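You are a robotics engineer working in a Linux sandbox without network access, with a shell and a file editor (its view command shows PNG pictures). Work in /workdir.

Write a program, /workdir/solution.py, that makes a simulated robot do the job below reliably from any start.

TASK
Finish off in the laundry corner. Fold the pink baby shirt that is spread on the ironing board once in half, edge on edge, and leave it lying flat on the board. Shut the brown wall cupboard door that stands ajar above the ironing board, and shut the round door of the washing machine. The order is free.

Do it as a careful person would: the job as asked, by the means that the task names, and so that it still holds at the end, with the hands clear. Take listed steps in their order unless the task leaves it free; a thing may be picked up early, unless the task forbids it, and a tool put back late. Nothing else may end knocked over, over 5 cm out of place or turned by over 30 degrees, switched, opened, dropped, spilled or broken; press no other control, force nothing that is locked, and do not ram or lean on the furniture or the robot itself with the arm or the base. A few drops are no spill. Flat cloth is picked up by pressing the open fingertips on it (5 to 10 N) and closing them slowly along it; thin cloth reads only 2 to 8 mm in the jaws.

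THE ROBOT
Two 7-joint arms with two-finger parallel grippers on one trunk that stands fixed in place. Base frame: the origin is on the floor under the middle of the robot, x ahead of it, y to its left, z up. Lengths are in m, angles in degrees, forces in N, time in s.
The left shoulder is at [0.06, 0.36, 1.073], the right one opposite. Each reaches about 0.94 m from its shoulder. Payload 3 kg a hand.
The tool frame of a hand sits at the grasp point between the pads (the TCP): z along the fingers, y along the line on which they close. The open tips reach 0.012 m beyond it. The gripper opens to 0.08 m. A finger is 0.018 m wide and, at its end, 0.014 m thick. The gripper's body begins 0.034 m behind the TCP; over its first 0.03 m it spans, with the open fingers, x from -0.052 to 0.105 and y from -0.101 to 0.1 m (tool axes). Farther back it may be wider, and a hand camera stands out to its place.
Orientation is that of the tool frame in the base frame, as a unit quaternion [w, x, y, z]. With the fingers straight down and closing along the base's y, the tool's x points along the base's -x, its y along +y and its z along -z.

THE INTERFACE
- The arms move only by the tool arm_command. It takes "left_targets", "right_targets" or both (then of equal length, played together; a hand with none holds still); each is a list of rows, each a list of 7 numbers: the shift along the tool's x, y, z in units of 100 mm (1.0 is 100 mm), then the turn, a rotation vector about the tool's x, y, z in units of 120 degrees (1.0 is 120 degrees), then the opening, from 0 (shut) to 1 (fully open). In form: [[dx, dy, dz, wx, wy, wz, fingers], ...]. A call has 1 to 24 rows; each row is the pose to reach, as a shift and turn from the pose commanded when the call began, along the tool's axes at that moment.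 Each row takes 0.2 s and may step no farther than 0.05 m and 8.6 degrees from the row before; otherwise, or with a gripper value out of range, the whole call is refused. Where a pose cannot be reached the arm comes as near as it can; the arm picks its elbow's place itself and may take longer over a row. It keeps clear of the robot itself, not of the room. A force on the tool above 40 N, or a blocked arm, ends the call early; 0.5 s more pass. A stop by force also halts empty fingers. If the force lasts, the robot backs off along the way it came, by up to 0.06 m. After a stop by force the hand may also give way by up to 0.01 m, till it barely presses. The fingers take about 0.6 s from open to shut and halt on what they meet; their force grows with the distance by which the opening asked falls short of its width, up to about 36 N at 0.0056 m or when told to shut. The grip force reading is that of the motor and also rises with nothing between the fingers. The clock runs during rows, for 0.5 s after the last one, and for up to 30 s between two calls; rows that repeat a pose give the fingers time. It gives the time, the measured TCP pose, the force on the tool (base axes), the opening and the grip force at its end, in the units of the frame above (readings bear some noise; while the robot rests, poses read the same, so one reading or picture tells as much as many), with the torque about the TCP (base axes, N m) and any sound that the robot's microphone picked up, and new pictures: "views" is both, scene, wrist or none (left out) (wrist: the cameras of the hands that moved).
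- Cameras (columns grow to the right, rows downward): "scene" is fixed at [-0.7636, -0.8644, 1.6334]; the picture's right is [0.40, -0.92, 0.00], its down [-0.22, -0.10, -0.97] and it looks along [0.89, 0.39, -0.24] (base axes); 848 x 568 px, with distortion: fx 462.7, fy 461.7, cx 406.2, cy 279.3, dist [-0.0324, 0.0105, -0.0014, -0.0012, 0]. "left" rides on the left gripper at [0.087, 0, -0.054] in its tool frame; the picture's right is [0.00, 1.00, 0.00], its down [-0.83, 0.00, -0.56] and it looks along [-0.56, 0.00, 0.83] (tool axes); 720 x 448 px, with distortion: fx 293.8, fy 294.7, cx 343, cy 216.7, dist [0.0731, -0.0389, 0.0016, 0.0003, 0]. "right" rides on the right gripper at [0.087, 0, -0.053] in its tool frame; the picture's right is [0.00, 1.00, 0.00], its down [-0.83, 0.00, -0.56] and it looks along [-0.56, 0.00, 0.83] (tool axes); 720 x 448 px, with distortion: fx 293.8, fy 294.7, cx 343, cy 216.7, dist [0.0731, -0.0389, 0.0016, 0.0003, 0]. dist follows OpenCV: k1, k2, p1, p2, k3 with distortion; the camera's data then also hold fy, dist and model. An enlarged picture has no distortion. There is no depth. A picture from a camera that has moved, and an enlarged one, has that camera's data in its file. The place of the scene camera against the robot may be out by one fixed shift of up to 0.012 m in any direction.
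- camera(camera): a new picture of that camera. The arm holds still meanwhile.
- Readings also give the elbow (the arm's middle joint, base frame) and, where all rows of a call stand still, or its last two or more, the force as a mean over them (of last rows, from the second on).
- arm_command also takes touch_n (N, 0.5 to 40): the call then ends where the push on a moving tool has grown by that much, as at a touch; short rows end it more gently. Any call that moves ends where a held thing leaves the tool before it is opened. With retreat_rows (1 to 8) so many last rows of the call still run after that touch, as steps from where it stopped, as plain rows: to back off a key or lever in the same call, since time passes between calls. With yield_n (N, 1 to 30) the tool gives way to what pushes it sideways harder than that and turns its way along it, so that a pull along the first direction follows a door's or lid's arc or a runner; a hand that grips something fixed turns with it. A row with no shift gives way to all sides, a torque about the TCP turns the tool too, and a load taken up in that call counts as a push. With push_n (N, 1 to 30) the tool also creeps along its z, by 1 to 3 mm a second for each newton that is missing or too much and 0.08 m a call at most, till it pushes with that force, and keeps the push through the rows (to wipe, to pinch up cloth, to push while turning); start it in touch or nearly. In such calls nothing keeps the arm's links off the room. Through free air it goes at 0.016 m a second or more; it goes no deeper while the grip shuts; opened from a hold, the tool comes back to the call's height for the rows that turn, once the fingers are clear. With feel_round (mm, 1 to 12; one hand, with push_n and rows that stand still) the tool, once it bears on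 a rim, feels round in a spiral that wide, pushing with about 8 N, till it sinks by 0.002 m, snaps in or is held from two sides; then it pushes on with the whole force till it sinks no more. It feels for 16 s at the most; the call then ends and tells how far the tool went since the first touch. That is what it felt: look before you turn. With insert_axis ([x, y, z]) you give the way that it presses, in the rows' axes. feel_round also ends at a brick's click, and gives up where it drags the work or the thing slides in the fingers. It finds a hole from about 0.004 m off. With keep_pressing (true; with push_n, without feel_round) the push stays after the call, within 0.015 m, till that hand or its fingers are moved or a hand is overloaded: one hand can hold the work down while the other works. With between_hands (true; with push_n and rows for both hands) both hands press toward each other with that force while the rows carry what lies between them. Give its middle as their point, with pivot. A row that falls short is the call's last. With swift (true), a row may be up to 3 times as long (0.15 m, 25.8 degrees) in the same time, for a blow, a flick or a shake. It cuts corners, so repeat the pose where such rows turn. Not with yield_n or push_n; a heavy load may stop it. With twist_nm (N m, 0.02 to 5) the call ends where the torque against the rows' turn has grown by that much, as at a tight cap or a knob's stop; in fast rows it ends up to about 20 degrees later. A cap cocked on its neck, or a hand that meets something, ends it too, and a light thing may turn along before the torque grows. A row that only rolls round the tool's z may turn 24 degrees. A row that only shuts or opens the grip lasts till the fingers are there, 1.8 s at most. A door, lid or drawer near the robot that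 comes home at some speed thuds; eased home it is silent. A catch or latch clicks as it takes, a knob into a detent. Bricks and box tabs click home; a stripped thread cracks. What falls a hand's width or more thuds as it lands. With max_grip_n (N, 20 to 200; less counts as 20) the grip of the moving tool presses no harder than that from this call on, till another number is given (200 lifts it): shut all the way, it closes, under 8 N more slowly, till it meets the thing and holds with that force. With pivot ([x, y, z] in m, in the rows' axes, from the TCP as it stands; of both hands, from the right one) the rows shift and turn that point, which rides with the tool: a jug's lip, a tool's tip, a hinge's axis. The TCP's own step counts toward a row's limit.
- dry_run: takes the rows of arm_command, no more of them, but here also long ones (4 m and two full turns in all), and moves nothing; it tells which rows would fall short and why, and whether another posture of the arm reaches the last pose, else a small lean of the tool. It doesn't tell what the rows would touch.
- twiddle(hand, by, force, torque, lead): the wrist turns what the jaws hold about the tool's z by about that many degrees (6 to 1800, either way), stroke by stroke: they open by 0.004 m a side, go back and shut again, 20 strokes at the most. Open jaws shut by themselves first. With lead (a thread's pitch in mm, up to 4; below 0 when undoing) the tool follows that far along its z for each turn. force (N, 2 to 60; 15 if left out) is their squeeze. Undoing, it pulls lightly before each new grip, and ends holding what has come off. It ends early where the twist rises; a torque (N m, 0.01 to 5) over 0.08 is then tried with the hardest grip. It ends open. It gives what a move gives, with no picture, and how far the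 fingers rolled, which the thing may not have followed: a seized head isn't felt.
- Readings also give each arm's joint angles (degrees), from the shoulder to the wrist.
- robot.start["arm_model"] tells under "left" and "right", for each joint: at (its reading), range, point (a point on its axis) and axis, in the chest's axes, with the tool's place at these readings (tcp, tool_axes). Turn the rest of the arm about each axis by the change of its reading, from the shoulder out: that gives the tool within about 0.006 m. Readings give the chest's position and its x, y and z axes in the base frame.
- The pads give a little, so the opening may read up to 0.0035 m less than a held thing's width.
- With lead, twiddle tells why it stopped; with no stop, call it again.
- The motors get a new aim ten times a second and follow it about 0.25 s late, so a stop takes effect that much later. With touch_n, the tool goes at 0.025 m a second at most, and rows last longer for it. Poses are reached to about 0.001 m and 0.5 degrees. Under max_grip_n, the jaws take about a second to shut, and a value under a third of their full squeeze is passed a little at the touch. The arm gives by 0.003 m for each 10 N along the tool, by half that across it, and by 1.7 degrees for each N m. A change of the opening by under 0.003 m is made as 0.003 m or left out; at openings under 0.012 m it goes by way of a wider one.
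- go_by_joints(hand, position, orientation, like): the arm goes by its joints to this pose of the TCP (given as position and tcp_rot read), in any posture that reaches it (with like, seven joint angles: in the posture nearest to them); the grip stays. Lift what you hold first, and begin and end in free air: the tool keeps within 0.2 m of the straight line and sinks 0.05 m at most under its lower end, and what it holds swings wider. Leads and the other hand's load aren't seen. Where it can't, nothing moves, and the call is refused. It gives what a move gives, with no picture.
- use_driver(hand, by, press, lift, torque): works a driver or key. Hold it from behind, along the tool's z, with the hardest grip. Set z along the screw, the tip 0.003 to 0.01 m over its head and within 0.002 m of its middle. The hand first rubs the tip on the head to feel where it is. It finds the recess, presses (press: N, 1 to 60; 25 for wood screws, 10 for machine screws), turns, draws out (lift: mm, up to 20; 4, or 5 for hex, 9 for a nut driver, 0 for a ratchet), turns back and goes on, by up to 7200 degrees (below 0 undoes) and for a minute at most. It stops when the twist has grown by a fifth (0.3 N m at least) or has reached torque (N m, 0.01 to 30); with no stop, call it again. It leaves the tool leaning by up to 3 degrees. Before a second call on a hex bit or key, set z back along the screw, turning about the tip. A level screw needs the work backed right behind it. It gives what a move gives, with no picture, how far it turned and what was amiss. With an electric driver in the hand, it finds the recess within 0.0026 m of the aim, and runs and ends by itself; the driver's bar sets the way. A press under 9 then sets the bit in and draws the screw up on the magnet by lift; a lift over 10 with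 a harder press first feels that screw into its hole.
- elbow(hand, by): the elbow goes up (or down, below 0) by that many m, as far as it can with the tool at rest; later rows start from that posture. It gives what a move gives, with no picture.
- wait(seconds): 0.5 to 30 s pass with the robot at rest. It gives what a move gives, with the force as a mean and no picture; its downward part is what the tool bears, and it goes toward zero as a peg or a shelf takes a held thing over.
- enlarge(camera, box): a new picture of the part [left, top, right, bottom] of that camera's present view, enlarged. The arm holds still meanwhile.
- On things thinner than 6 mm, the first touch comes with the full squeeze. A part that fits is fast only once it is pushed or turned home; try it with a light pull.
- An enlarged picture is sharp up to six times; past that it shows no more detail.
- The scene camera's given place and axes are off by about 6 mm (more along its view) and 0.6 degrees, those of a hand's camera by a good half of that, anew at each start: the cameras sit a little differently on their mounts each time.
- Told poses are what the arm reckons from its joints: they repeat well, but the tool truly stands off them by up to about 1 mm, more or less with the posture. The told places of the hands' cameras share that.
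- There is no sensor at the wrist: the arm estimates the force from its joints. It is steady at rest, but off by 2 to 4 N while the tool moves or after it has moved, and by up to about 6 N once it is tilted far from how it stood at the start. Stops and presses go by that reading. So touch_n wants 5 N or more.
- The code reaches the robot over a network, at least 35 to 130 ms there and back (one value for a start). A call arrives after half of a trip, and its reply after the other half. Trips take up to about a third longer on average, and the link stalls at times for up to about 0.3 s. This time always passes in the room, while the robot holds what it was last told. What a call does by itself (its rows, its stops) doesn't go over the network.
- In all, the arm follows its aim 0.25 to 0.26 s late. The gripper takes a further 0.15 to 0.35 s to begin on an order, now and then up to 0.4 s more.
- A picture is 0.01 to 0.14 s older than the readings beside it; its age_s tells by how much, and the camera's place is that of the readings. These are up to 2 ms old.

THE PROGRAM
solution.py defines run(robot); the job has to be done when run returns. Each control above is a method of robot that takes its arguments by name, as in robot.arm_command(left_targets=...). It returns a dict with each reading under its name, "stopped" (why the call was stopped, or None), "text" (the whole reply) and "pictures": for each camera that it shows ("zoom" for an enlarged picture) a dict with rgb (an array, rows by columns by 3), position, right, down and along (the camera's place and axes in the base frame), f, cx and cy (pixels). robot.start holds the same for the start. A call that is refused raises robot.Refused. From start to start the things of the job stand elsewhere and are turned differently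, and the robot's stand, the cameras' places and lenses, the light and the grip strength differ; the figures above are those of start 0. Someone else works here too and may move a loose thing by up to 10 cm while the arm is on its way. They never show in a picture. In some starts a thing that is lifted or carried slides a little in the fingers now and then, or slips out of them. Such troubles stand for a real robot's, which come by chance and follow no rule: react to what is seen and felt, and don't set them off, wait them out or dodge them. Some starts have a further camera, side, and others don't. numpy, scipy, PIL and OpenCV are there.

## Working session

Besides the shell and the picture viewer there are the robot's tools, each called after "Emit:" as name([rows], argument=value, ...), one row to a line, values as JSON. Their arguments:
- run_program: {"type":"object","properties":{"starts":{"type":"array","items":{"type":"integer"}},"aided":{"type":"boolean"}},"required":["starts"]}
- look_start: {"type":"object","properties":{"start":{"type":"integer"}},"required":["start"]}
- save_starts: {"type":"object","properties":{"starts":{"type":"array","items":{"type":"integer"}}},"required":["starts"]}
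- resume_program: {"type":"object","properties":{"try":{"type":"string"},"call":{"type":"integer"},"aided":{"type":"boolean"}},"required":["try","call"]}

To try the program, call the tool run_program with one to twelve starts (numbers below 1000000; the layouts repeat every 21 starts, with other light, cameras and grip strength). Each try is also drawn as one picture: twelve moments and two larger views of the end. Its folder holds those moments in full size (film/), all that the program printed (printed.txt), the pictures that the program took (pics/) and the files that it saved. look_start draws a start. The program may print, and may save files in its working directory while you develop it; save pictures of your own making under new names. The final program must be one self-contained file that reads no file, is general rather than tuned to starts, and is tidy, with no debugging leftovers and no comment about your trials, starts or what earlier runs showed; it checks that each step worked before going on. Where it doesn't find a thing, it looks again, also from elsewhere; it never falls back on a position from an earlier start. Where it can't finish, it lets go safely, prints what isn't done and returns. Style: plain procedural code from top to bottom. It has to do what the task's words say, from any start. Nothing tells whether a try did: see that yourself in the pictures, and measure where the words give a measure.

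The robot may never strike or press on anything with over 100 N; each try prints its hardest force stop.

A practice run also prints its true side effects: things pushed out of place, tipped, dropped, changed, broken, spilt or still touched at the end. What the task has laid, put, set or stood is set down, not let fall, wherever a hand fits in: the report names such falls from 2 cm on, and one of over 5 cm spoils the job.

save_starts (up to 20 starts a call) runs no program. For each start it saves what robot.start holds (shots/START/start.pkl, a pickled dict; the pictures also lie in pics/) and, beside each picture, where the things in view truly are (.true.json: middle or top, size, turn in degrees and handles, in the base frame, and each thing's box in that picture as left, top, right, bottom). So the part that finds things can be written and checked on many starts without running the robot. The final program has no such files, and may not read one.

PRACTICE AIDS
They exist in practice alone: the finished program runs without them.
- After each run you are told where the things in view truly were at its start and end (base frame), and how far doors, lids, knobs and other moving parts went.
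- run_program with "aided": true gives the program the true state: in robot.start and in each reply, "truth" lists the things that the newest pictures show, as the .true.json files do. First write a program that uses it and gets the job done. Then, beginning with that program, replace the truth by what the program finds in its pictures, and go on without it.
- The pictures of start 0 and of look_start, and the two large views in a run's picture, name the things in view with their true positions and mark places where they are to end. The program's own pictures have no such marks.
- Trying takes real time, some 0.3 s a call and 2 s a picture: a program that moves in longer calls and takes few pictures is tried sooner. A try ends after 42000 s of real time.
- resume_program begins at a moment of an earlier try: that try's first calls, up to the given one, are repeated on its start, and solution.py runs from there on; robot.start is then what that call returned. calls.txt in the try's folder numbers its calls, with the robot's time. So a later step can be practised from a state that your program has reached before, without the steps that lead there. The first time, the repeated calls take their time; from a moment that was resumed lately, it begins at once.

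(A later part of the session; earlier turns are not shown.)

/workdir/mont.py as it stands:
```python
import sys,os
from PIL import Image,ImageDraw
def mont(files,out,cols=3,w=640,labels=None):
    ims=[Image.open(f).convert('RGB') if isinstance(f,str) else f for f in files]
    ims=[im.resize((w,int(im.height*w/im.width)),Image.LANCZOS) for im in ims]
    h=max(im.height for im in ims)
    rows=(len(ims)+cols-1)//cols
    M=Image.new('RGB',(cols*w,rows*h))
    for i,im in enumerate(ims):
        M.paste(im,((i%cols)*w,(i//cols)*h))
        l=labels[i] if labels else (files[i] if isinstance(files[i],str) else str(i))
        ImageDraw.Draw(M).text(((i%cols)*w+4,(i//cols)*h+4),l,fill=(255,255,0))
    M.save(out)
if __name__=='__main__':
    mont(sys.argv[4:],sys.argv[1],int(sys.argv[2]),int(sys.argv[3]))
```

Emit:
run_program(starts=[0,1,4,5,7,13,9,2,10,3,12,8], aided=true)

```text
start 0: the program ran to its end; ended at 40 s after 18 calls; force stops 0; side effects: none; picture: runs/005_start0/film.png
truly, at the start (base frame, m): mending cupboard left door middle [0.397, -0.411, 1.774], turned to 25.0 degrees (shut 0.0, open 100.0); washing machine door middle [0.745, 0.337, 0.442], turned to 30.0 degrees (shut 0.0, open 130.0); pink baby shirt middle [0.418, -0.56, 0.88], its own corners [[0.389, -0.347, 0.882], [0.205, -0.53, 0.881], [0.26, -0.801, 0.882], [0.66, -0.402, 0.882]], 100% lying open; ironing board top top [0.362, -0.599, 0.879], turned -135.0 degrees; green clothes peg middle [0.522, -0.55, 1.525], turned -134.0 degrees; yellow clothes peg middle [0.556, -0.514, 1.525], turned -134.0 degrees; green clothes peg middle [0.54, -0.534, 1.525], turned -139.0 degrees; yellow clothes peg middle [0.572, -0.5, 1.525], turned -137.0 degrees; blue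 clothes peg middle [0.604, -0.464, 1.525], turned -137.0 degrees; red clothes peg middle [0.624, -0.451, 1.525], turned -132.0 degrees; red clothes peg middle [0.641, -0.431, 1.525], turned -135.0 degrees
truly, at the end (base frame, m): mending cupboard left door middle [0.397, -0.411, 1.774], turned to 25.0 degrees (shut 0.0, open 100.0); washing machine door middle [0.745, 0.337, 0.442], turned to 30.0 degrees (shut 0.0, open 130.0); pink baby shirt middle [0.395, -0.578, 0.883], its own corners [[0.264, -0.47, 0.89], [0.262, -0.466, 0.88], [0.312, -0.747, 0.883], [0.314, -0.74, 0.889]], 53% lying open; ironing board top top [0.362, -0.599, 0.879], turned -135.0 degrees; ironing board middle [0.283, -0.678, 0.439], turned -135.0 degrees; green clothes peg middle [0.522, -0.55, 1.525], turned -134.0 degrees; green clothes peg middle [0.54, -0.534, 1.525], turned -139.0 degrees; yellow clothes peg middle [0.556, -0.514, 1.525], turned -134.0 degrees; yellow clothes peg middle [0.572, -0.5, 1.525], turned -137.0 degrees; blue clothes peg middle [0.604, -0.464, 1.525], turned -137.0 degrees; red clothes peg middle [0.624, -0.451, 1.525], turned -132.0 degrees
truly, parts that move: mending cupboard left door turns from 0 (shut) to 100 (open) degrees: 25 at the start, 25 to 25 on the way, 25 at the end; washing machine door turns from 0 (shut) to 130 (open) degrees: 30 at the start, 30 to 30 on the way, 30 at the end; washing machine program dial turns from 0 (shut) to 315 (open) degrees: 0 at the start, 0 to 0 on the way, 0 at the end; washing machine start button slides from 0 (shut) to 2 (open) mm: -0 at the start, -0 to -0 on the way, -0 at the end

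start 1: the program ran to its end; ended at 42 s after 18 calls; force stops 0; side effects: none; picture: runs/005_start1/film.png
truly, at the start (base frame, m): mending cupboard left door middle [0.397, -0.411, 1.774], turned to 25.0 degrees (shut 0.0, open 100.0); washing machine door middle [0.745, 0.337, 0.442], turned to 30.0 degrees (shut 0.0, open 130.0); pink baby shirt middle [0.418, -0.56, 0.88], its own corners [[0.389, -0.347, 0.882], [0.205, -0.53, 0.881], [0.26, -0.801, 0.882], [0.66, -0.402, 0.882]], 100% lying open; ironing board top top [0.362, -0.599, 0.879], turned -135.0 degrees; green clothes peg middle [0.522, -0.55, 1.525], turned -134.0 degrees; yellow clothes peg middle [0.556, -0.514, 1.525], turned -134.0 degrees; green clothes peg middle [0.54, -0.534, 1.525], turned -139.0 degrees; yellow clothes peg middle [0.572, -0.5, 1.525], turned -137.0 degrees; blue clothes peg middle [0.591, -0.485, 1.525], turned -133.0 degrees; blue clothes peg middle [0.604, -0.464, 1.525], turned -137.0 degrees; red clothes peg middle [0.624, -0.451, 1.525], turned -132.0 degrees; red clothes peg middle [0.641, -0.431, 1.525], turned -135.0 degrees; blue clothes peg middle [0.662, -0.517, 1.525], turned -135.0 degrees; red clothes peg middle [0.677, -0.504, 1.525], turned -132.0 degrees; red clothes peg middle [0.692, -0.484, 1.525], turned -137.0 degrees
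truly, at the end (base frame, m): mending cupboard left door middle [0.397, -0.411, 1.774], turned to 25.0 degrees (shut 0.0, open 100.0); washing machine door middle [0.745, 0.337, 0.442], turned to 30.0 degrees (shut 0.0, open 130.0); pink baby shirt middle [0.439, -0.538, 0.883], its own corners [[0.305, -0.435, 0.89], [0.301, -0.435, 0.881], [0.358, -0.705, 0.883], [0.357, -0.7, 0.891]], 52% lying open; ironing board top top [0.362, -0.599, 0.879], turned -135.0 degrees; green clothes peg middle [0.522, -0.55, 1.525], turned -134.0 degrees; green clothes peg middle [0.54, -0.534, 1.525], turned -139.0 degrees; yellow clothes peg middle [0.556, -0.514, 1.525], turned -134.0 degrees; ironing board middle [0.283, -0.678, 0.439], turned -135.0 degrees; yellow clothes peg middle [0.572, -0.5, 1.525], turned -137.0 degrees; blue clothes peg middle [0.591, -0.485, 1.525], turned -133.0 degrees; blue clothes peg middle [0.604, -0.464, 1.525], turned -137.0 degrees; red clothes peg middle [0.624, -0.451, 1.525], turned -132.0 degrees; red clothes peg middle [0.641, -0.431, 1.525], turned -135.0 degrees; blue clothes peg middle [0.662, -0.517, 1.525], turned -135.0 degrees; red clothes peg middle [0.677, -0.504, 1.525], turned -132.0 degrees
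truly, parts that move: mending cupboard left door turns from 0 (shut) to 100 (open) degrees: 25 at the start, 25 to 25 on the way, 25 at the end; washing machine door turns from 0 (shut) to 130 (open) degrees: 30 at the start, 30 to 30 on the way, 30 at the end; washing machine program dial turns from 0 (shut) to 315 (open) degrees: 0 at the start, 0 to 0 on the way, 0 at the end; washing machine start button slides from 0 (shut) to 2 (open) mm: -0 at the start, -0 to -0 on the way, -0 at the end

start 4: the program ran to its end; ended at 41 s after 18 calls; force stops 0; side effects: none; picture: runs/005_start4/film.png
truly, at the start (base frame, m): mending cupboard left door middle [0.397, -0.411, 1.774], turned to 25.0 degrees (shut 0.0, open 100.0); washing machine door middle [0.745, 0.337, 0.442], turned to 30.0 degrees (shut 0.0, open 130.0); pink baby shirt middle [0.418, -0.56, 0.88], its own corners [[0.389, -0.347, 0.882], [0.205, -0.53, 0.881], [0.26, -0.801, 0.882], [0.66, -0.402, 0.882]], 100% lying open; ironing board top top [0.362, -0.599, 0.879], turned -135.0 degrees; green clothes peg middle [0.522, -0.55, 1.525], turned -134.0 degrees; yellow clothes peg middle [0.556, -0.514, 1.525], turned -134.0 degrees; green clothes peg middle [0.54, -0.534, 1.525], turned -139.0 degrees; yellow clothes peg middle [0.572, -0.5, 1.525], turned -137.0 degrees; blue clothes peg middle [0.591, -0.485, 1.525], turned -133.0 degrees; blue clothes peg middle [0.604, -0.464, 1.525], turned -137.0 degrees; red clothes peg middle [0.624, -0.451, 1.525], turned -132.0 degrees; green clothes peg middle [0.586, -0.586, 1.525], turned -133.0 degrees; green clothes peg middle [0.569, -0.603, 1.525], turned -135.0 degrees; yellow clothes peg middle [0.609, -0.567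, 1.525], turned -131.0 degrees; yellow clothes peg middle [0.625, -0.548, 1.525], turned -133.0 degrees; blue clothes peg middle [0.64, -0.537, 1.525], turned -133.0 degrees
truly, at the end (base frame, m): mending cupboard left door middle [0.397, -0.411, 1.774], turned to 25.0 degrees (shut 0.0, open 100.0); washing machine door middle [0.745, 0.337, 0.442], turned to 30.0 degrees (shut 0.0, open 130.0); pink baby shirt middle [0.463, -0.512, 0.883], its own corners [[0.332, -0.407, 0.894], [0.328, -0.4, 0.884], [0.376, -0.679, 0.882], [0.381, -0.672, 0.89]], 54% lying open; ironing board top top [0.362, -0.599, 0.879], turned -135.0 degrees; yellow clothes peg middle [0.556, -0.514, 1.525], turned -134.0 degrees; yellow clothes peg middle [0.572, -0.5, 1.525], turned -137.0 degrees; green clothes peg middle [0.54, -0.534, 1.525], turned -139.0 degrees; blue clothes peg middle [0.591, -0.485, 1.525], turned -133.0 degrees; green clothes peg middle [0.522, -0.55, 1.525], turned -134.0 degrees; blue clothes peg middle [0.604, -0.464, 1.525], turned -137.0 degrees; red clothes peg middle [0.624, -0.451, 1.525], turned -132.0 degrees; yellow clothes peg middle [0.609, -0.567, 1.525], turned -131.0 degrees; green clothes peg middle [0.586, -0.586, 1.525], turned -133.0 degrees; yellow clothes peg middle [0.625, -0.548, 1.525], turned -133.0 degrees; blue clothes peg middle [0.64, -0.537, 1.525], turned -133.0 degrees; green clothes peg middle [0.569, -0.603, 1.525], turned -135.0 degrees
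truly, parts that move: mending cupboard left door turns from 0 (shut) to 100 (open) degrees: 25 at the start, 25 to 25 on the way, 25 at the end; washing machine door turns from 0 (shut) to 130 (open) degrees: 30 at the start, 30 to 30 on the way, 30 at the end; washing machine program dial turns from 0 (shut) to 315 (open) degrees: 0 at the start, 0 to 0 on the way, 0 at the end; washing machine start button slides from 0 (shut) to 2 (open) mm: -0 at the start, -0 to -0 on the way, -0 at the end

start 5: the program ran to its end; ended at 40 s after 17 calls; force stops 0; side effects: none; picture: runs/005_start5/film.png
truly, at the start (base frame, m): mending cupboard left door middle [0.397, -0.411, 1.774], turned to 25.0 degrees (shut 0.0, open 100.0); washing machine door middle [0.745, 0.337, 0.442], turned to 30.0 degrees (shut 0.0, open 130.0); pink baby shirt middle [0.418, -0.56, 0.88], its own corners [[0.389, -0.347, 0.882], [0.205, -0.53, 0.881], [0.26, -0.801, 0.882], [0.66, -0.402, 0.882]], 100% lying open; ironing board top top [0.362, -0.599, 0.879], turned -135.0 degrees; green clothes peg middle [0.522, -0.55, 1.525], turned -134.0 degrees; yellow clothes peg middle [0.556, -0.514, 1.525], turned -134.0 degrees; green clothes peg middle [0.54, -0.534, 1.525], turned -139.0 degrees; yellow clothes peg middle [0.572, -0.5, 1.525], turned -137.0 degrees; blue clothes peg middle [0.591, -0.485, 1.525], turned -133.0 degrees; green clothes peg middle [0.586, -0.586, 1.525], turned -133.0 degrees; green clothes peg middle [0.569, -0.603, 1.525], turned -135.0 degrees; yellow clothes peg middle [0.609, -0.567, 1.525], turned -131.0 degrees; blue clothes peg middle [0.662, -0.517, 1.525], turned -135.0 degrees
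truly, at the end (base frame, m): mending cupboard left door middle [0.397, -0.411, 1.774], turned to 25.0 degrees (shut 0.0, open 100.0); washing machine door middle [0.745, 0.337, 0.442], turned to 30.0 degrees (shut 0.0, open 130.0); pink baby shirt middle [0.406, -0.546, 0.882], its own corners [[0.298, -0.429, 0.893], [0.258, -0.435, 0.88], [0.28, -0.717, 0.882], [0.358, -0.7, 0.888]], 63% lying open; ironing board top top [0.362, -0.599, 0.879], turned -135.0 degrees; green clothes peg middle [0.522, -0.55, 1.525], turned -134.0 degrees; green clothes peg middle [0.54, -0.534, 1.525], turned -139.0 degrees; yellow clothes peg middle [0.556, -0.514, 1.525], turned -134.0 degrees; yellow clothes peg middle [0.572, -0.5, 1.525], turned -137.0 degrees; ironing board middle [0.283, -0.678, 0.439], turned -135.0 degrees; blue clothes peg middle [0.591, -0.485, 1.525], turned -133.0 degrees; green clothes peg middle [0.586, -0.586, 1.525], turned -133.0 degrees; green clothes peg middle [0.569, -0.603, 1.525], turned -135.0 degrees; yellow clothes peg middle [0.609, -0.567, 1.525], turned -131.0 degrees; blue clothes peg middle [0.662, -0.517, 1.525], turned -135.0 degrees
truly, parts that move: mending cupboard left door turns from 0 (shut) to 100 (open) degrees: 25 at the start, 25 to 25 on the way, 25 at the end; washing machine door turns from 0 (shut) to 130 (open) degrees: 30 at the start, 30 to 30 on the way, 30 at the end; washing machine program dial turns from 0 (shut) to 315 (open) degrees: 0 at the start, 0 to 0 on the way, 0 at the end; washing machine start button slides from 0 (shut) to 2 (open) mm: -0 at the start, -0 to -0 on the way, -0 at the end

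start 7: the program ran to its end; ended at 39 s after 18 calls; force stops 0; side effects: none; picture: runs/005_start7/film.png
truly, at the start (base frame, m): mending cupboard left door middle [0.397, -0.411, 1.774], turned to 25.0 degrees (shut 0.0, open 100.0); washing machine door middle [0.745, 0.337, 0.442], turned to 30.0 degrees (shut 0.0, open 130.0); pink baby shirt middle [0.418, -0.56, 0.88], its own corners [[0.389, -0.347, 0.882], [0.205, -0.53, 0.881], [0.26, -0.801, 0.882], [0.66, -0.402, 0.882]], 100% lying open; ironing board top top [0.362, -0.599, 0.879], turned -135.0 degrees
truly, at the end (base frame, m): mending cupboard left door middle [0.397, -0.411, 1.774], turned to 25.0 degrees (shut 0.0, open 100.0); washing machine door middle [0.745, 0.337, 0.442], turned to 30.0 degrees (shut 0.0, open 130.0); pink baby shirt middle [0.418, -0.555, 0.883], its own corners [[0.285, -0.453, 0.892], [0.285, -0.439, 0.881], [0.33, -0.72, 0.882], [0.335, -0.715, 0.891]], 55% lying open; ironing board top top [0.362, -0.599, 0.879], turned -135.0 degrees; ironing board middle [0.283, -0.678, 0.439], turned -135.0 degrees
truly, parts that move: mending cupboard left door turns from 0 (shut) to 100 (open) degrees: 25 at the start, 25 to 25 on the way, 25 at the end; washing machine door turns from 0 (shut) to 130 (open) degrees: 30 at the start, 30 to 30 on the way, 30 at the end; washing machine program dial turns from 0 (shut) to 315 (open) degrees: 0 at the start, 0 to 0 on the way, 0 at the end; washing machine start button slides from 0 (shut) to 2 (open) mm: -0 at the start, -0 to -0 on the way, -0 at the end

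start 13: the program ran to its end; ended at 40 s after 18 calls; force stops 0; side effects: none; picture: runs/005_start13/film.png
truly, at the start (base frame, m): mending cupboard left door middle [0.397, -0.411, 1.774], turned to 25.0 degrees (shut 0.0, open 100.0); washing machine door middle [0.745, 0.337, 0.442], turned to 30.0 degrees (shut 0.0, open 130.0); pink baby shirt middle [0.418, -0.56, 0.88], its own corners [[0.389, -0.347, 0.882], [0.205, -0.53, 0.881], [0.26, -0.801, 0.882], [0.66, -0.402, 0.882]], 100% lying open; ironing board top top [0.362, -0.599, 0.879], turned -135.0 degrees; green clothes peg middle [0.522, -0.55, 1.525], turned -134.0 degrees; yellow clothes peg middle [0.556, -0.514, 1.525], turned -134.0 degrees; green clothes peg middle [0.54, -0.534, 1.525], turned -139.0 degrees; yellow clothes peg middle [0.572, -0.5, 1.525], turned -137.0 degrees; tape roll middle [0.415, -0.654, 1.527], turned -132.0 degrees; green clothes peg middle [0.586, -0.586, 1.525], turned -133.0 degrees; green clothes peg middle [0.569, -0.603, 1.525], turned -135.0 degrees; yellow clothes peg middle [0.609, -0.567, 1.525], turned -131.0 degrees; yellow clothes peg middle [0.625, -0.548, 1.525], turned -133.0 degrees; blue clothes peg middle [0.64, -0.537, 1.525], turned -133.0 degrees; blue clothes peg middle [0.662, -0.517, 1.525], turned -135.0 degrees
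truly, at the end (base frame, m): mending cupboard left door middle [0.397, -0.411, 1.774], turned to 25.0 degrees (shut 0.0, open 100.0); washing machine door middle [0.745, 0.337, 0.442], turned to 30.0 degrees (shut 0.0, open 130.0); pink baby shirt middle [0.429, -0.547, 0.883], its own corners [[0.301, -0.438, 0.893], [0.298, -0.428, 0.884], [0.34, -0.715, 0.883], [0.347, -0.711, 0.888]], 54% lying open; ironing board top top [0.362, -0.599, 0.879], turned -135.0 degrees; green clothes peg middle [0.522, -0.55, 1.525], turned -134.0 degrees; green clothes peg middle [0.54, -0.534, 1.525], turned -139.0 degrees; yellow clothes peg middle [0.556, -0.514, 1.525], turned -134.0 degrees; yellow clothes peg middle [0.572, -0.5, 1.525], turned -137.0 degrees; ironing board middle [0.283, -0.678, 0.439], turned -135.0 degrees; green clothes peg middle [0.586, -0.586, 1.525], turned -133.0 degrees; green clothes peg middle [0.569, -0.603, 1.525], turned -135.0 degrees; yellow clothes peg middle [0.609, -0.567, 1.525], turned -131.0 degrees; yellow clothes peg middle [0.625, -0.548, 1.525], turned -133.0 degrees; blue clothes peg middle [0.64, -0.537, 1.525], turned -133.0 degrees; tape roll middle [0.415, -0.654, 1.527], turned -132.0 degrees; blue clothes peg middle [0.662, -0.517, 1.525], turned -135.0 degrees
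truly, parts that move: mending cupboard left door turns from 0 (shut) to 100 (open) degrees: 25 at the start, 25 to 25 on the way, 25 at the end; washing machine door turns from 0 (shut) to 130 (open) degrees: 30 at the start, 30 to 30 on the way, 30 at the end; washing machine program dial turns from 0 (shut) to 315 (open) degrees: 0 at the start, 0 to 0 on the way, 0 at the end; washing machine start button slides from 0 (shut) to 2 (open) mm: -0 at the start, -0 to -0 on the way, -0 at the end

start 9: the program ran to its end; ended at 31 s after 14 calls; force stops 0; side effects: none; picture: runs/005_start9/film.png
truly, at the start (base frame, m): mending cupboard left door middle [0.397, -0.411, 1.774], turned to 25.0 degrees (shut 0.0, open 100.0); washing machine door middle [0.745, 0.337, 0.442], turned to 30.0 degrees (shut 0.0, open 130.0); pink baby shirt middle [0.418, -0.56, 0.88], its own corners [[0.389, -0.347, 0.882], [0.205, -0.53, 0.881], [0.26, -0.801, 0.882], [0.66, -0.402, 0.882]], 100% lying open; ironing board top top [0.362, -0.599, 0.879], turned -135.0 degrees
truly, at the end (base frame, m): mending cupboard left door middle [0.446, -0.48, 1.774], turned to 0.0 degrees (shut 0.0, open 100.0); washing machine door middle [0.745, 0.337, 0.442], turned to 30.0 degrees (shut 0.0, open 130.0); pink baby shirt middle [0.418, -0.56, 0.88], its own corners [[0.389, -0.347, 0.882], [0.205, -0.53, 0.881], [0.26, -0.801, 0.882], [0.66, -0.402, 0.882]], 100% lying open; ironing board top top [0.362, -0.599, 0.879], turned -135.0 degrees; mending cupboard right door middle [0.169, -0.757, 1.774], turned to 0.0 degrees (shut 0.0, open 100.0)
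truly, parts that move: mending cupboard left door turns from 0 (shut) to 100 (open) degrees: 25 at the start, -0 to 25 on the way, 0 at the end; washing machine door turns from 0 (shut) to 130 (open) degrees: 30 at the start, 30 to 30 on the way, 30 at the end; washing machine program dial turns from 0 (shut) to 315 (open) degrees: 0 at the start, 0 to 0 on the way, 0 at the end; mending cupboard right door turns from 0 (shut) to 100 (open) degrees: 0 at the start, 0 to 0 on the way, 0 at the end

start 2: the program ran to its end; ended at 33 s after 13 calls; force stops 1, the hardest at 40 N; side effects: none; picture: runs/005_start2/film.png
truly, at the start (base frame, m): mending cupboard left door middle [0.571, 0.29, 1.774], turned to 25.0 degrees (shut 0.0, open 100.0); washing machine door middle [0.289, 1.065, 0.442], turned to 30.0 degrees (shut 0.0, open 130.0); pink baby shirt middle [0.692, 0.2, 0.88], its own corners [[0.52, 0.33, 0.882], [0.52, 0.07, 0.881], [0.751, -0.083, 0.882], [0.751, 0.483, 0.882]], 100% lying open; ironing board top top [0.68, 0.132, 0.879], turned -90.0 degrees; red clothes peg middle [0.758, 0.448, 1.525], turned -90.0 degrees
truly, at the end (base frame, m): mending cupboard left door middle [0.655, 0.275, 1.774], turned to 0.0 degrees (shut 0.0, open 100.0); washing machine door middle [0.289, 1.065, 0.442], turned to 30.0 degrees (shut 0.0, open 130.0); pink baby shirt middle [0.692, 0.2, 0.88], its own corners [[0.52, 0.33, 0.882], [0.52, 0.07, 0.881], [0.751, -0.083, 0.882], [0.751, 0.483, 0.882]], 100% lying open; ironing board top top [0.68, 0.132, 0.879], turned -90.0 degrees
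truly, parts that move: mending cupboard left door turns from 0 (shut) to 100 (open) degrees: 25 at the start, -0 to 25 on the way, 0 at the end; washing machine door turns from 0 (shut) to 130 (open) degrees: 30 at the start, 30 to 30 on the way, 30 at the end; mending cupboard right door turns from 0 (shut) to 100 (open) degrees: 0 at the start, 0 to 0 on the way, 0 at the end

start 10: the program ran to its end; ended at 38 s after 19 calls; force stops 0; side effects: none; picture: runs/005_start10/film.png
truly, at the start (base frame, m): mending cupboard left door middle [0.397, -0.411, 1.774], turned to 25.0 degrees (shut 0.0, open 100.0); washing machine door middle [0.745, 0.337, 0.442], turned to 30.0 degrees (shut 0.0, open 130.0); pink baby shirt middle [0.418, -0.56, 0.88], its own corners [[0.389, -0.347, 0.882], [0.205, -0.53, 0.881], [0.26, -0.801, 0.882], [0.66, -0.402, 0.882]], 100% lying open; ironing board top top [0.362, -0.599, 0.879], turned -135.0 degrees; green clothes peg middle [0.522, -0.55, 1.525], turned -134.0 degrees; yellow clothes peg middle [0.556, -0.514, 1.525], turned -134.0 degrees; green clothes peg middle [0.54, -0.534, 1.525], turned -139.0 degrees; yellow clothes peg middle [0.572, -0.5, 1.525], turned -137.0 degrees; blue clothes peg middle [0.591, -0.485, 1.525], turned -133.0 degrees; blue clothes peg middle [0.604, -0.464, 1.525], turned -137.0 degrees; tape roll middle [0.415, -0.654, 1.527], turned -132.0 degrees; green clothes peg middle [0.586, -0.586, 1.525], turned -133.0 degrees; green clothes peg middle [0.569, -0.603, 1.525], turned -135.0 degrees; yellow clothes peg middle [0.609, -0.567, 1.525], turned -131.0 degrees; yellow clothes peg middle [0.625, -0.548, 1.525], turned -133.0 degrees; blue clothes peg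 middle [0.64, -0.537, 1.525], turned -133.0 degrees
truly, at the end (base frame, m): mending cupboard left door middle [0.397, -0.411, 1.774], turned to 25.0 degrees (shut 0.0, open 100.0); washing machine door middle [0.811, 0.232, 0.442], turned to -0.0 degrees (shut 0.0, open 130.0); pink baby shirt middle [0.418, -0.56, 0.88], its own corners [[0.389, -0.347, 0.882], [0.205, -0.53, 0.881], [0.26, -0.801, 0.882], [0.66, -0.402, 0.882]], 100% lying open; ironing board top top [0.362, -0.599, 0.879], turned -135.0 degrees; washing machine program dial middle [0.811, 0.243, 0.776], turned to 0.0 degrees (shut 0.0, open 315.0); washing machine power button middle [0.707, 0.127, 0.76], slid to -0.0 (shut 0.0, open 0.002)
truly, parts that move: mending cupboard left door turns from 0 (shut) to 100 (open) degrees: 25 at the start, 25 to 25 on the way, 25 at the end; washing machine door turns from 0 (shut) to 130 (open) degrees: 30 at the start, 0 to 30 on the way, -0 at the end; washing machine program dial turns from 0 (shut) to 315 (open) degrees: 0 at the start, 0 to 0 on the way, 0 at the end; washing machine start button slides from 0 (shut) to 2 (open) mm: -0 at the start, -0 to -0 on the way, -0 at the end; washing machine power button slides from 0 (shut) to 2 (open) mm: -0 at the start, -0 to -0 on the way, -0 at the end; washing machine soap drawer slides from 0 (shut) to 200 (open) mm: 0 at the start, 0 to 0 on the way, 0 at the end; washing machine drum turns from 0 (shut) to 120 (open) degrees: 0 at the start, 0 to 0 on the way, 0 at the end

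start 3: the program ran to its end; ended at 42 s after 19 calls; force stops 0; side effects: none; picture: runs/005_start3/film.png
truly, at the start (base frame, m): mending cupboard left door middle [0.571, 0.29, 1.774], turned to 25.0 degrees (shut 0.0, open 100.0); washing machine door middle [0.289, 1.065, 0.442], turned to 30.0 degrees (shut 0.0, open 130.0); pink baby shirt middle [0.692, 0.2, 0.88], its own corners [[0.52, 0.33, 0.882], [0.52, 0.07, 0.881], [0.751, -0.083, 0.882], [0.751, 0.483, 0.882]], 100% lying open; ironing board top top [0.68, 0.132, 0.879], turned -90.0 degrees
truly, at the end (base frame, m): mending cupboard left door middle [0.571, 0.29, 1.774], turned to 25.0 degrees (shut 0.0, open 100.0); washing machine door middle [0.399, 1.038, 0.442], turned to 2.6 degrees (shut 0.0, open 130.0); pink baby shirt middle [0.692, 0.2, 0.88], its own corners [[0.52, 0.33, 0.882], [0.52, 0.07, 0.881], [0.751, -0.083, 0.882], [0.751, 0.483, 0.882]], 100% lying open; ironing board top top [0.68, 0.132, 0.879], turned -90.0 degrees; washing machine program dial middle [0.402, 1.045, 0.776], turned to 0.0 degrees (shut 0.0, open 315.0); washing machine power button middle [0.41, 0.89, 0.76], slid to -0.0 (shut 0.0, open 0.002)
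truly, parts that move: mending cupboard left door turns from 0 (shut) to 100 (open) degrees: 25 at the start, 25 to 25 on the way, 25 at the end; washing machine door turns from 0 (shut) to 130 (open) degrees: 30 at the start, 2.4 to 30 on the way, 2.6 at the end; washing machine program dial turns from 0 (shut) to 315 (open) degrees: 0 at the start, 0 to 0 on the way, 0 at the end; washing machine start button slides from 0 (shut) to 2 (open) mm: -0 at the start, -0 to -0 on the way, -0 at the end; washing machine power button slides from 0 (shut) to 2 (open) mm: -0 at the start, -0 to -0 on the way, -0 at the end; washing machine soap drawer slides from 0 (shut) to 200 (open) mm: 0 at the start, 0 to 0 on the way, 0 at the end; washing machine drum turns from 0 (shut) to 120 (open) degrees: 0 at the start, 0 to 0 on the way, 0 at the end

start 12: the program ran to its end; ended at 35 s after 15 calls; force stops 0; side effects: none; picture: runs/005_start12/film.png
truly, at the start (base frame, m): mending cupboard left door middle [0.397, -0.411, 1.774], turned to 25.0 degrees (shut 0.0, open 100.0); washing machine door middle [0.745, 0.337, 0.442], turned to 30.0 degrees (shut 0.0, open 130.0); pink baby shirt middle [0.418, -0.56, 0.88], its own corners [[0.389, -0.347, 0.882], [0.205, -0.53, 0.881], [0.26, -0.801, 0.882], [0.66, -0.402, 0.882]], 100% lying open; ironing board top top [0.362, -0.599, 0.879], turned -135.0 degrees; green clothes peg middle [0.522, -0.55, 1.525], turned -134.0 degrees; yellow clothes peg middle [0.556, -0.514, 1.525], turned -134.0 degrees; green clothes peg middle [0.54, -0.534, 1.525], turned -139.0 degrees; yellow clothes peg middle [0.572, -0.5, 1.525], turned -137.0 degrees; blue clothes peg middle [0.591, -0.485, 1.525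], turned -133.0 degrees; blue clothes peg middle [0.604, -0.464, 1.525], turned -137.0 degrees; red clothes peg middle [0.641, -0.431, 1.525], turned -135.0 degrees; green clothes peg middle [0.586, -0.586, 1.525], turned -133.0 degrees; green clothes peg middle [0.569, -0.603, 1.525], turned -135.0 degrees; yellow clothes peg middle [0.609, -0.567, 1.525], turned -131.0 degrees; yellow clothes peg middle [0.625, -0.548, 1.525], turned -133.0 degrees; blue clothes peg middle [0.64, -0.537, 1.525], turned -133.0 degrees
truly, at the end (base frame, m): mending cupboard left door middle [0.397, -0.411, 1.774], turned to 25.0 degrees (shut 0.0, open 100.0); washing machine door middle [0.811, 0.232, 0.442], turned to 0.0 degrees (shut 0.0, open 130.0); pink baby shirt middle [0.418, -0.56, 0.88], its own corners [[0.389, -0.347, 0.882], [0.205, -0.53, 0.881], [0.26, -0.801, 0.882], [0.66, -0.402, 0.882]], 100% lying open; ironing board top top [0.362, -0.599, 0.879], turned -135.0 degrees; washing machine program dial middle [0.811, 0.243, 0.776], turned to 0.0 degrees (shut 0.0, open 315.0); washing machine power button middle [0.707, 0.127, 0.76], slid to -0.0 (shut 0.0, open 0.002)
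truly, parts that move: mending cupboard left door turns from 0 (shut) to 100 (open) degrees: 25 at the start, 25 to 25 on the way, 25 at the end; washing machine door turns from 0 (shut) to 130 (open) degrees: 30 at the start, -0 to 30 on the way, 0 at the end; washing machine program dial turns from 0 (shut) to 315 (open) degrees: 0 at the start, 0 to 0 on the way, 0 at the end; washing machine start button slides from 0 (shut) to 2 (open) mm: -0 at the start, -0 to -0 on the way, -0 at the end; washing machine power button slides from 0 (shut) to 2 (open) mm: -0 at the start, -0 to -0 on the way, -0 at the end; washing machine soap drawer slides from 0 (shut) to 200 (open) mm: 0 at the start, 0 to 0 on the way, 0 at the end; washing machine drum turns from 0 (shut) to 120 (open) degrees: 0 at the start, 0 to 0 on the way, 0 at the end

start 8: the program ran to its end; ended at 40 s after 18 calls; force stops 0; side effects: none; picture: runs/005_start8/film.png
truly, at the start (base frame, m): mending cupboard left door middle [0.571, 0.29, 1.774], turned to 25.0 degrees (shut 0.0, open 100.0); washing machine door middle [0.289, 1.065, 0.442], turned to 30.0 degrees (shut 0.0, open 130.0); pink baby shirt middle [0.692, 0.2, 0.88], its own corners [[0.52, 0.33, 0.882], [0.52, 0.07, 0.881], [0.751, -0.083, 0.882], [0.751, 0.483, 0.882]], 100% lying open; ironing board top top [0.68, 0.132, 0.879], turned -90.0 degrees
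truly, at the end (base frame, m): mending cupboard left door middle [0.571, 0.29, 1.774], turned to 25.0 degrees (shut 0.0, open 100.0); washing machine door middle [0.409, 1.038, 0.442], turned to 0.0 degrees (shut 0.0, open 130.0); pink baby shirt middle [0.692, 0.2, 0.88], its own corners [[0.52, 0.33, 0.882], [0.52, 0.07, 0.881], [0.751, -0.083, 0.882], [0.751, 0.483, 0.882]], 100% lying open; ironing board top top [0.68, 0.132, 0.879], turned -90.0 degrees; washing machine program dial middle [0.402, 1.045, 0.776], turned to 0.0 degrees (shut 0.0, open 315.0); washing machine power button middle [0.41, 0.89, 0.76], slid to -0.0 (shut 0.0, open 0.002)
truly, parts that move: mending cupboard left door turns from 0 (shut) to 100 (open) degrees: 25 at the start, 25 to 25 on the way, 25 at the end; washing machine door turns from 0 (shut) to 130 (open) degrees: 30 at the start, 0 to 30 on the way, 0 at the end; washing machine program dial turns from 0 (shut) to 315 (open) degrees: 0 at the start, 0 to 0 on the way, 0 at the end; washing machine start button slides from 0 (shut) to 2 (open) mm: -0 at the start, -0 to -0 on the way, -0 at the end; washing machine power button slides from 0 (shut) to 2 (open) mm: -0 at the start, -0 to -0 on the way, -0 at the end; washing machine soap drawer slides from 0 (shut) to 200 (open) mm: 0 at the start, 0 to 0 on the way, 0 at the end; washing machine drum turns from 0 (shut) to 120 (open) degrees: 0 at the start, 0 to 0 on the way, 0 at the end
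```

```bash
cd /workdir
ls -l --time-style=full-iso runs/005*/log.txt runs/005*/printed.txt runs/005_start0/solution.py 2>/dev/null| awk '{print $7,$9}' | grep -v printed; for s in 9 2 10 3 12 8; do echo == $s; grep -E '^\[|door|short|sound' runs/005_start$s/log.txt | grep -v view | sed -E 's/ z=\[[^]]*\] x=\[[^]]*\]//; s/ w=.* stop=/ stop=/; s/(left|right) p=\[[^]]*\]//' | cut -c1-110 | paste -sd' ' | sed 's/ \[\([0-9]*\.[0-9]\)\]/\n[\1]/g' | tr -s ' '; done
```

```text
21:09:48.252199320 runs/005_start0/log.txt
20:45:46.274765899 runs/005_start0/solution.py
21:10:48.849316727 runs/005_start1/log.txt
20:50:12.157582015 runs/005_start10/log.txt
20:50:04.736318407 runs/005_start12/log.txt
21:09:49.668566921 runs/005_start13/log.txt
20:49:36.088026527 runs/005_start2/log.txt
20:50:55.639973509 runs/005_start3/log.txt
21:10:12.727112540 runs/005_start4/log.txt
21:10:01.039414434 runs/005_start5/log.txt
21:09:49.749098521 runs/005_start7/log.txt
20:49:57.706499321 runs/005_start8/log.txt
20:48:36.448528088 runs/005_start9/log.txt
== 9
[11.9] before F=[2.4, 1.2, 2.4] stop=None door 25.0 []
[19.9] pushed F=[2.0, 1.6, 2.6] stop=stopped in row 18 (right hand): the force on the tool changed by as much door -0.0 ['heard: click'] short by -0.0003
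[21.2] more F=[-3.6, 6.2, -0.4] stop=None door -0.0 [] short by -0.0003
[22.6] more F=[-7.2, 10.0, -2.5] stop=None door -0.0 [] short by -0.0003
[24.0] more F=[-12.9, 14.9, -5.7] stop=None door -0.0 [] short by -0.0003
[25.4] more F=[-18.5, 19.8, -8.8] stop=None door -0.0 [] short by -0.0003
[26.7] more F=[-24.2, 24.5, -11.7] stop=None door -0.0 []
[28.2] back F=[2.0, 1.1, 4.0] stop=None door 0.0 []
== 2
[14.0] before F=[1.3, -0.7, -5.1] stop=None door 25.0 []
[22.0] pushed F=[-0.8, 2.0, -4.2] stop=stopped in row 18 (left hand): the force on the tool passed its limit door -0.0 ['heard: click'] short by 0.0005
[23.4] more F=[-7.5, 2.7, -6.1] stop=None door -0.0 [] short by 0.0005
[24.8] more F=[-15.9, 5.1, -8.7] stop=None door -0.0 [] short by 0.0004
[26.2] more F=[-23.9, 6.0, -11.5] stop=None door -0.0 [] short by 0.0004
[27.6] more F=[-32.5, 6.9, -14.8] stop=None door -0.0 []
[29.2] back F=[2.5, -0.2, -3.5] stop=None door 0.0 []
== 10
[9.7] before F=[0.5, 1.5, 0.5] stop=None door 30.0 []
[19.4] pushed F=[-3.2, 4.5, 1.4] stop=stopped in row 22 (left hand): the force on the tool changed by as much door 2.4 [] short by 0.0218
[20.6] more F=[-4.5, 6.3, 1.8] stop=stopped in row 2 (left hand): the force on the tool changed by as much as door 2.3 [] short by 0.0208
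[21.8] more F=[0.3, 1.7, 0.2] stop=stopped in row 2 (left hand): the force on the tool changed by as much as door 0.0 ['heard: click'] short by 0.0167
[23.2] more F=[0.1, 1.9, 0.0] stop=None door 0.0 [] short by 0.0152
[24.6] more F=[0.0, 1.5, -0.5] stop=None door 0.0 [] short by 0.0111
[25.9] more F=[0.1, 0.7, -0.8] stop=None door 0.0 [] short by 0.0086
[27.3] more F=[-1.2, 2.4, 1.2] stop=None door -0.0 [] short by 0.0065
[28.7] more F=[-6.0, 5.8, 2.3] stop=None door -0.0 [] short by 0.0064
[30.1] more F=[-12.8, 10.4, 5.0] stop=None door -0.0 [] short by 0.0064
[31.4] more F=[-16.3, 13.3, 6.4] stop=None door -0.0 [] short by 0.0064
[32.8] more F=[-23.3, 17.9, 8.9] stop=None door -0.0 []
[34.2] back F=[1.2, -0.1, 0.6] stop=None door -0.0 []
== 3
[13.0] before F=[0.1, 2.6, 2.5] stop=None door 30.0 []
[22.7] pushed F=[-3.1, 3.9, 2.8] stop=stopped in row 22 (left hand): the force on the tool changed by as much door 2.5 [] short by 0.022
[24.1] more F=[-4.3, 4.7, 3.6] stop=stopped in row 2 (left hand): the force on the tool changed by as much as door 2.4 [] short by 0.0211
[25.4] more F=[-4.8, 3.7, 4.7] stop=stopped in row 2 (left hand): the force on the tool changed by as much as door 2.4 [] short by 0.021
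[26.8] more F=[-5.1, 5.0, 3.0] stop=stopped in row 2 (left hand): the force on the tool changed by as much as door 2.4 [] short by 0.0211
[28.1] more F=[-3.8, 5.0, 3.7] stop=stopped in row 2 (left hand): the force on the tool changed by as much as door 2.4 [] short by 0.0209
[29.4] more F=[-3.5, 6.1, 5.7] stop=stopped in row 2 (left hand): the force on the tool changed by as much as door 2.4 [] short by 0.021
[30.7] more F=[-5.4, 6.2, 3.9] stop=stopped in row 2 (left hand): the force on the tool changed by as much as door 2.4 [] short by 0.0208
[32.0] more F=[-6.1, 4.5, 2.2] stop=stopped in row 2 (left hand): the force on the tool changed by as much as door 2.4 [] short by 0.0208
[33.3] more F=[-5.5, 3.2, 3.4] stop=stopped in row 2 (left hand): the force on the tool changed by as much as door 2.4 [] short by 0.0213
[34.7] more F=[-6.4, 4.3, 3.6] stop=stopped in row 2 (left hand): the force on the tool changed by as much as door 2.4 [] short by 0.021
[36.0] more F=[-5.2, 3.1, 3.3] stop=stopped in row 2 (left hand): the force on the tool changed by as much as door 2.4 []
[37.5] back F=[1.2, 2.6, 2.5] stop=None door 2.6 []
== 12
[9.3] before F=[1.9, -0.5, 2.4] stop=None door 30.0 []
[20.7] pushed F=[-3.4, 1.7, 1.3] stop=stopped in row 24 (left hand): the force on the tool changed by as much door 2.3 [] short by 0.0271
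[21.9] more F=[-3.2, 6.1, 2.7] stop=stopped in row 2 (left hand): the force on the tool changed by as much as door 2.2 [] short by 0.0256
[23.5] more F=[-1.4, 3.2, 2.4] stop=stopped in row 3 (left hand): the force on the tool changed by as much as door -0.0 ['heard: click'] short by 0.0095
[24.8] more F=[-7.2, 6.0, 3.8] stop=None door -0.0 [] short by 0.0094
[26.2] more F=[-14.2, 11.5, 6.9] stop=None door -0.0 [] short by 0.0093
[27.5] more F=[-18.0, 15.0, 8.2] stop=None door -0.0 [] short by 0.0093
[28.9] more F=[-24.9, 21.4, 10.9] stop=None door -0.0 []
[30.2] back F=[2.6, -0.8, 1.2] stop=None door 0.0 []
== 8
[11.3] before F=[1.2, 1.1, 0.5] stop=None door 30.0 []
[22.6] pushed F=[-1.9, 0.4, 1.8] stop=stopped in row 24 (left hand): the force on the tool changed by as much door 2.4 [] short by 0.0288
[23.9] more F=[-5.5, 0.5, 0.5] stop=stopped in row 2 (left hand): the force on the tool changed by as much as door 2.2 [] short by 0.0277
[25.2] more F=[1.2, 0.2, -0.3] stop=stopped in row 2 (left hand): the force on the tool changed by as much as door 0.0 ['heard: click'] short by 0.0221
[26.9] more F=[0.1, 1.8, -0.6] stop=stopped in row 3 (left hand): the force on the tool changed by as much as door -0.0 [] short by 0.0099
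[28.2] more F=[-5.0, 3.0, -0.1] stop=None door -0.0 [] short by 0.0097
[29.6] more F=[-10.0, 1.7, 0.9] stop=None door -0.0 [] short by 0.0097
[30.9] more F=[-15.0, 0.8, 1.5] stop=None door -0.0 [] short by 0.0097
[32.3] more F=[-20.3, -0.2, 2.6] stop=None door -0.0 [] short by 0.0097
[33.6] more F=[-25.0, 0.8, 2.8] stop=None door -0.0 [] short by 0.0096
[35.0] more F=[-30.2, -0.4, 3.6] stop=None door -0.0 []
[36.3] back F=[1.6, -0.5, 0.8] stop=None door 0.0 []
```

```bash
cd /workdir
ls runs/005_start{9,2,10,3}/pics/*.png | xargs -n1 basename | paste -sd' '; python3 mont.py view/a.png 3 640 $(ls runs/005_start9/pics/*left.png | sed -n '2,4p;$p') $(ls runs/005_start2/pics/*left.png | sed -n '2,3p;$p') $(ls runs/005_start2/pics/*right.png | sed -n '2p;3p')
```

```text
000_left.png 000_right.png 000_scene.png 002_left.png 003_left.png 004_left.png 006_left.png 006_scene.png 009_left.png 010_left.png 011_left.png 012_left.png 014_left.png 015_left.png 016_left.png 017_left.png 019_left.png 020_left.png 021_left.png 021_scene.png 022_left.png 023_left.png 000_left.png 000_right.png 000_scene.png 002_left.png 003_right.png 005_left.png 006_left.png 006_scene.png 007_left.png 009_left.png 010_left.png 011_left.png 012_left.png 014_left.png 014_scene.png 015_right.png 016_left.png 000_left.png 000_right.png 000_scene.png 000_side.png 002_left.png 004_left.png 005_left.png 006_left.png 006_scene.png 009_left.png 010_left.png 011_left.png 012_left.png 014_left.png 015_left.png 016_left.png 017_left.png 019_left.png 020_left.png 021_left.png 021_scene.png 022_left.png 023_left.png 000_left.png 000_right.png 000_scene.png 002_left.png 004_left.png 005_left.png 006_right.png 006_scene.png 007_right.png 009_right.png 010_right.png 011_right.png 012_right.png 014_right.png 015_right.png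 015_scene.png 016_left.png 017_left.png
```

View /workdir/view/a.png

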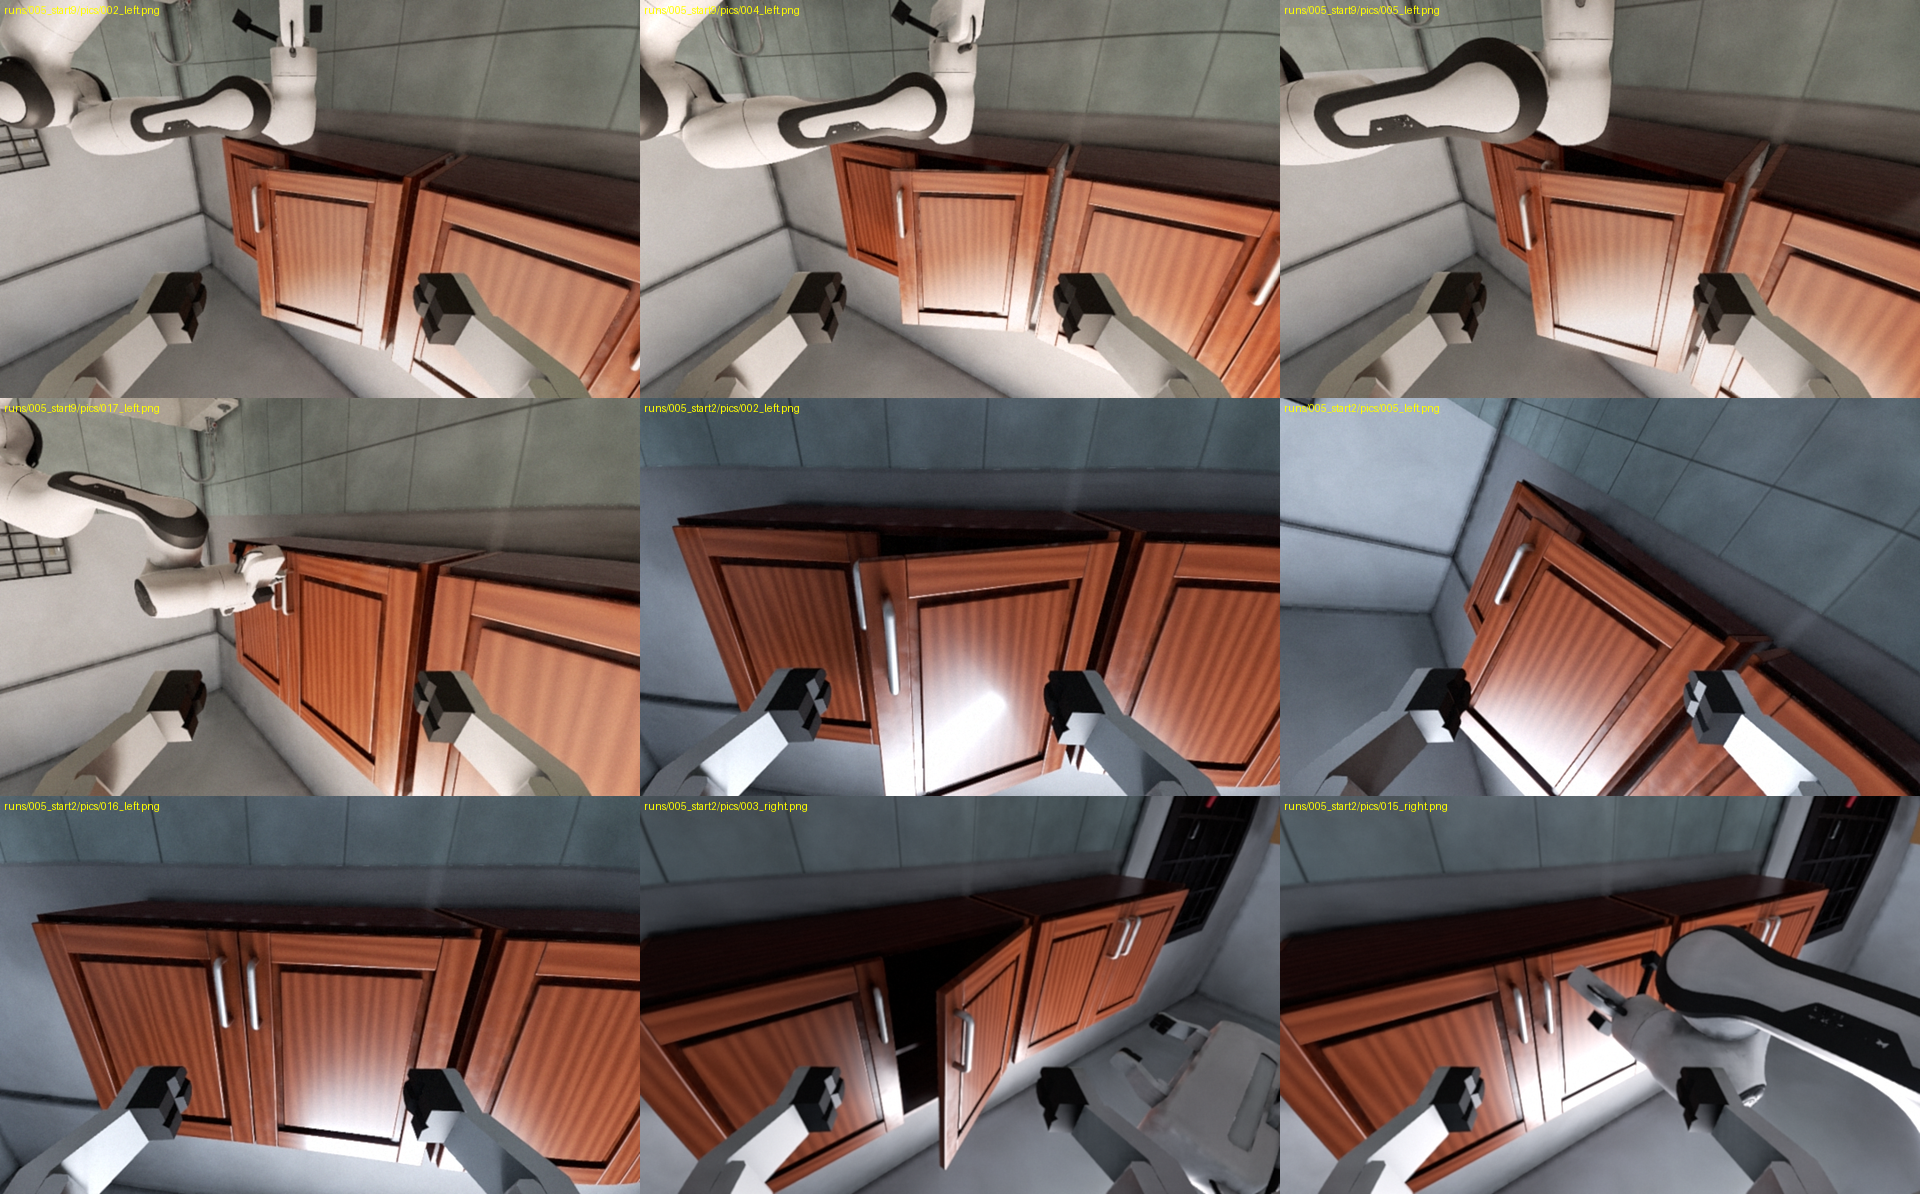

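```bash
cd /workdir; python3 mont.py view/a.png 3 640 $(ls runs/005_start10/pics/*left.png | sed -n '2,4p') $(ls runs/005_start3/pics/*left.png | sed -n '2,4p') runs/005_start10/pics/023_left.png $(ls runs/005_start8/pics/*left.png | sed -n '5p;$p')
```

```text
(no output)
```

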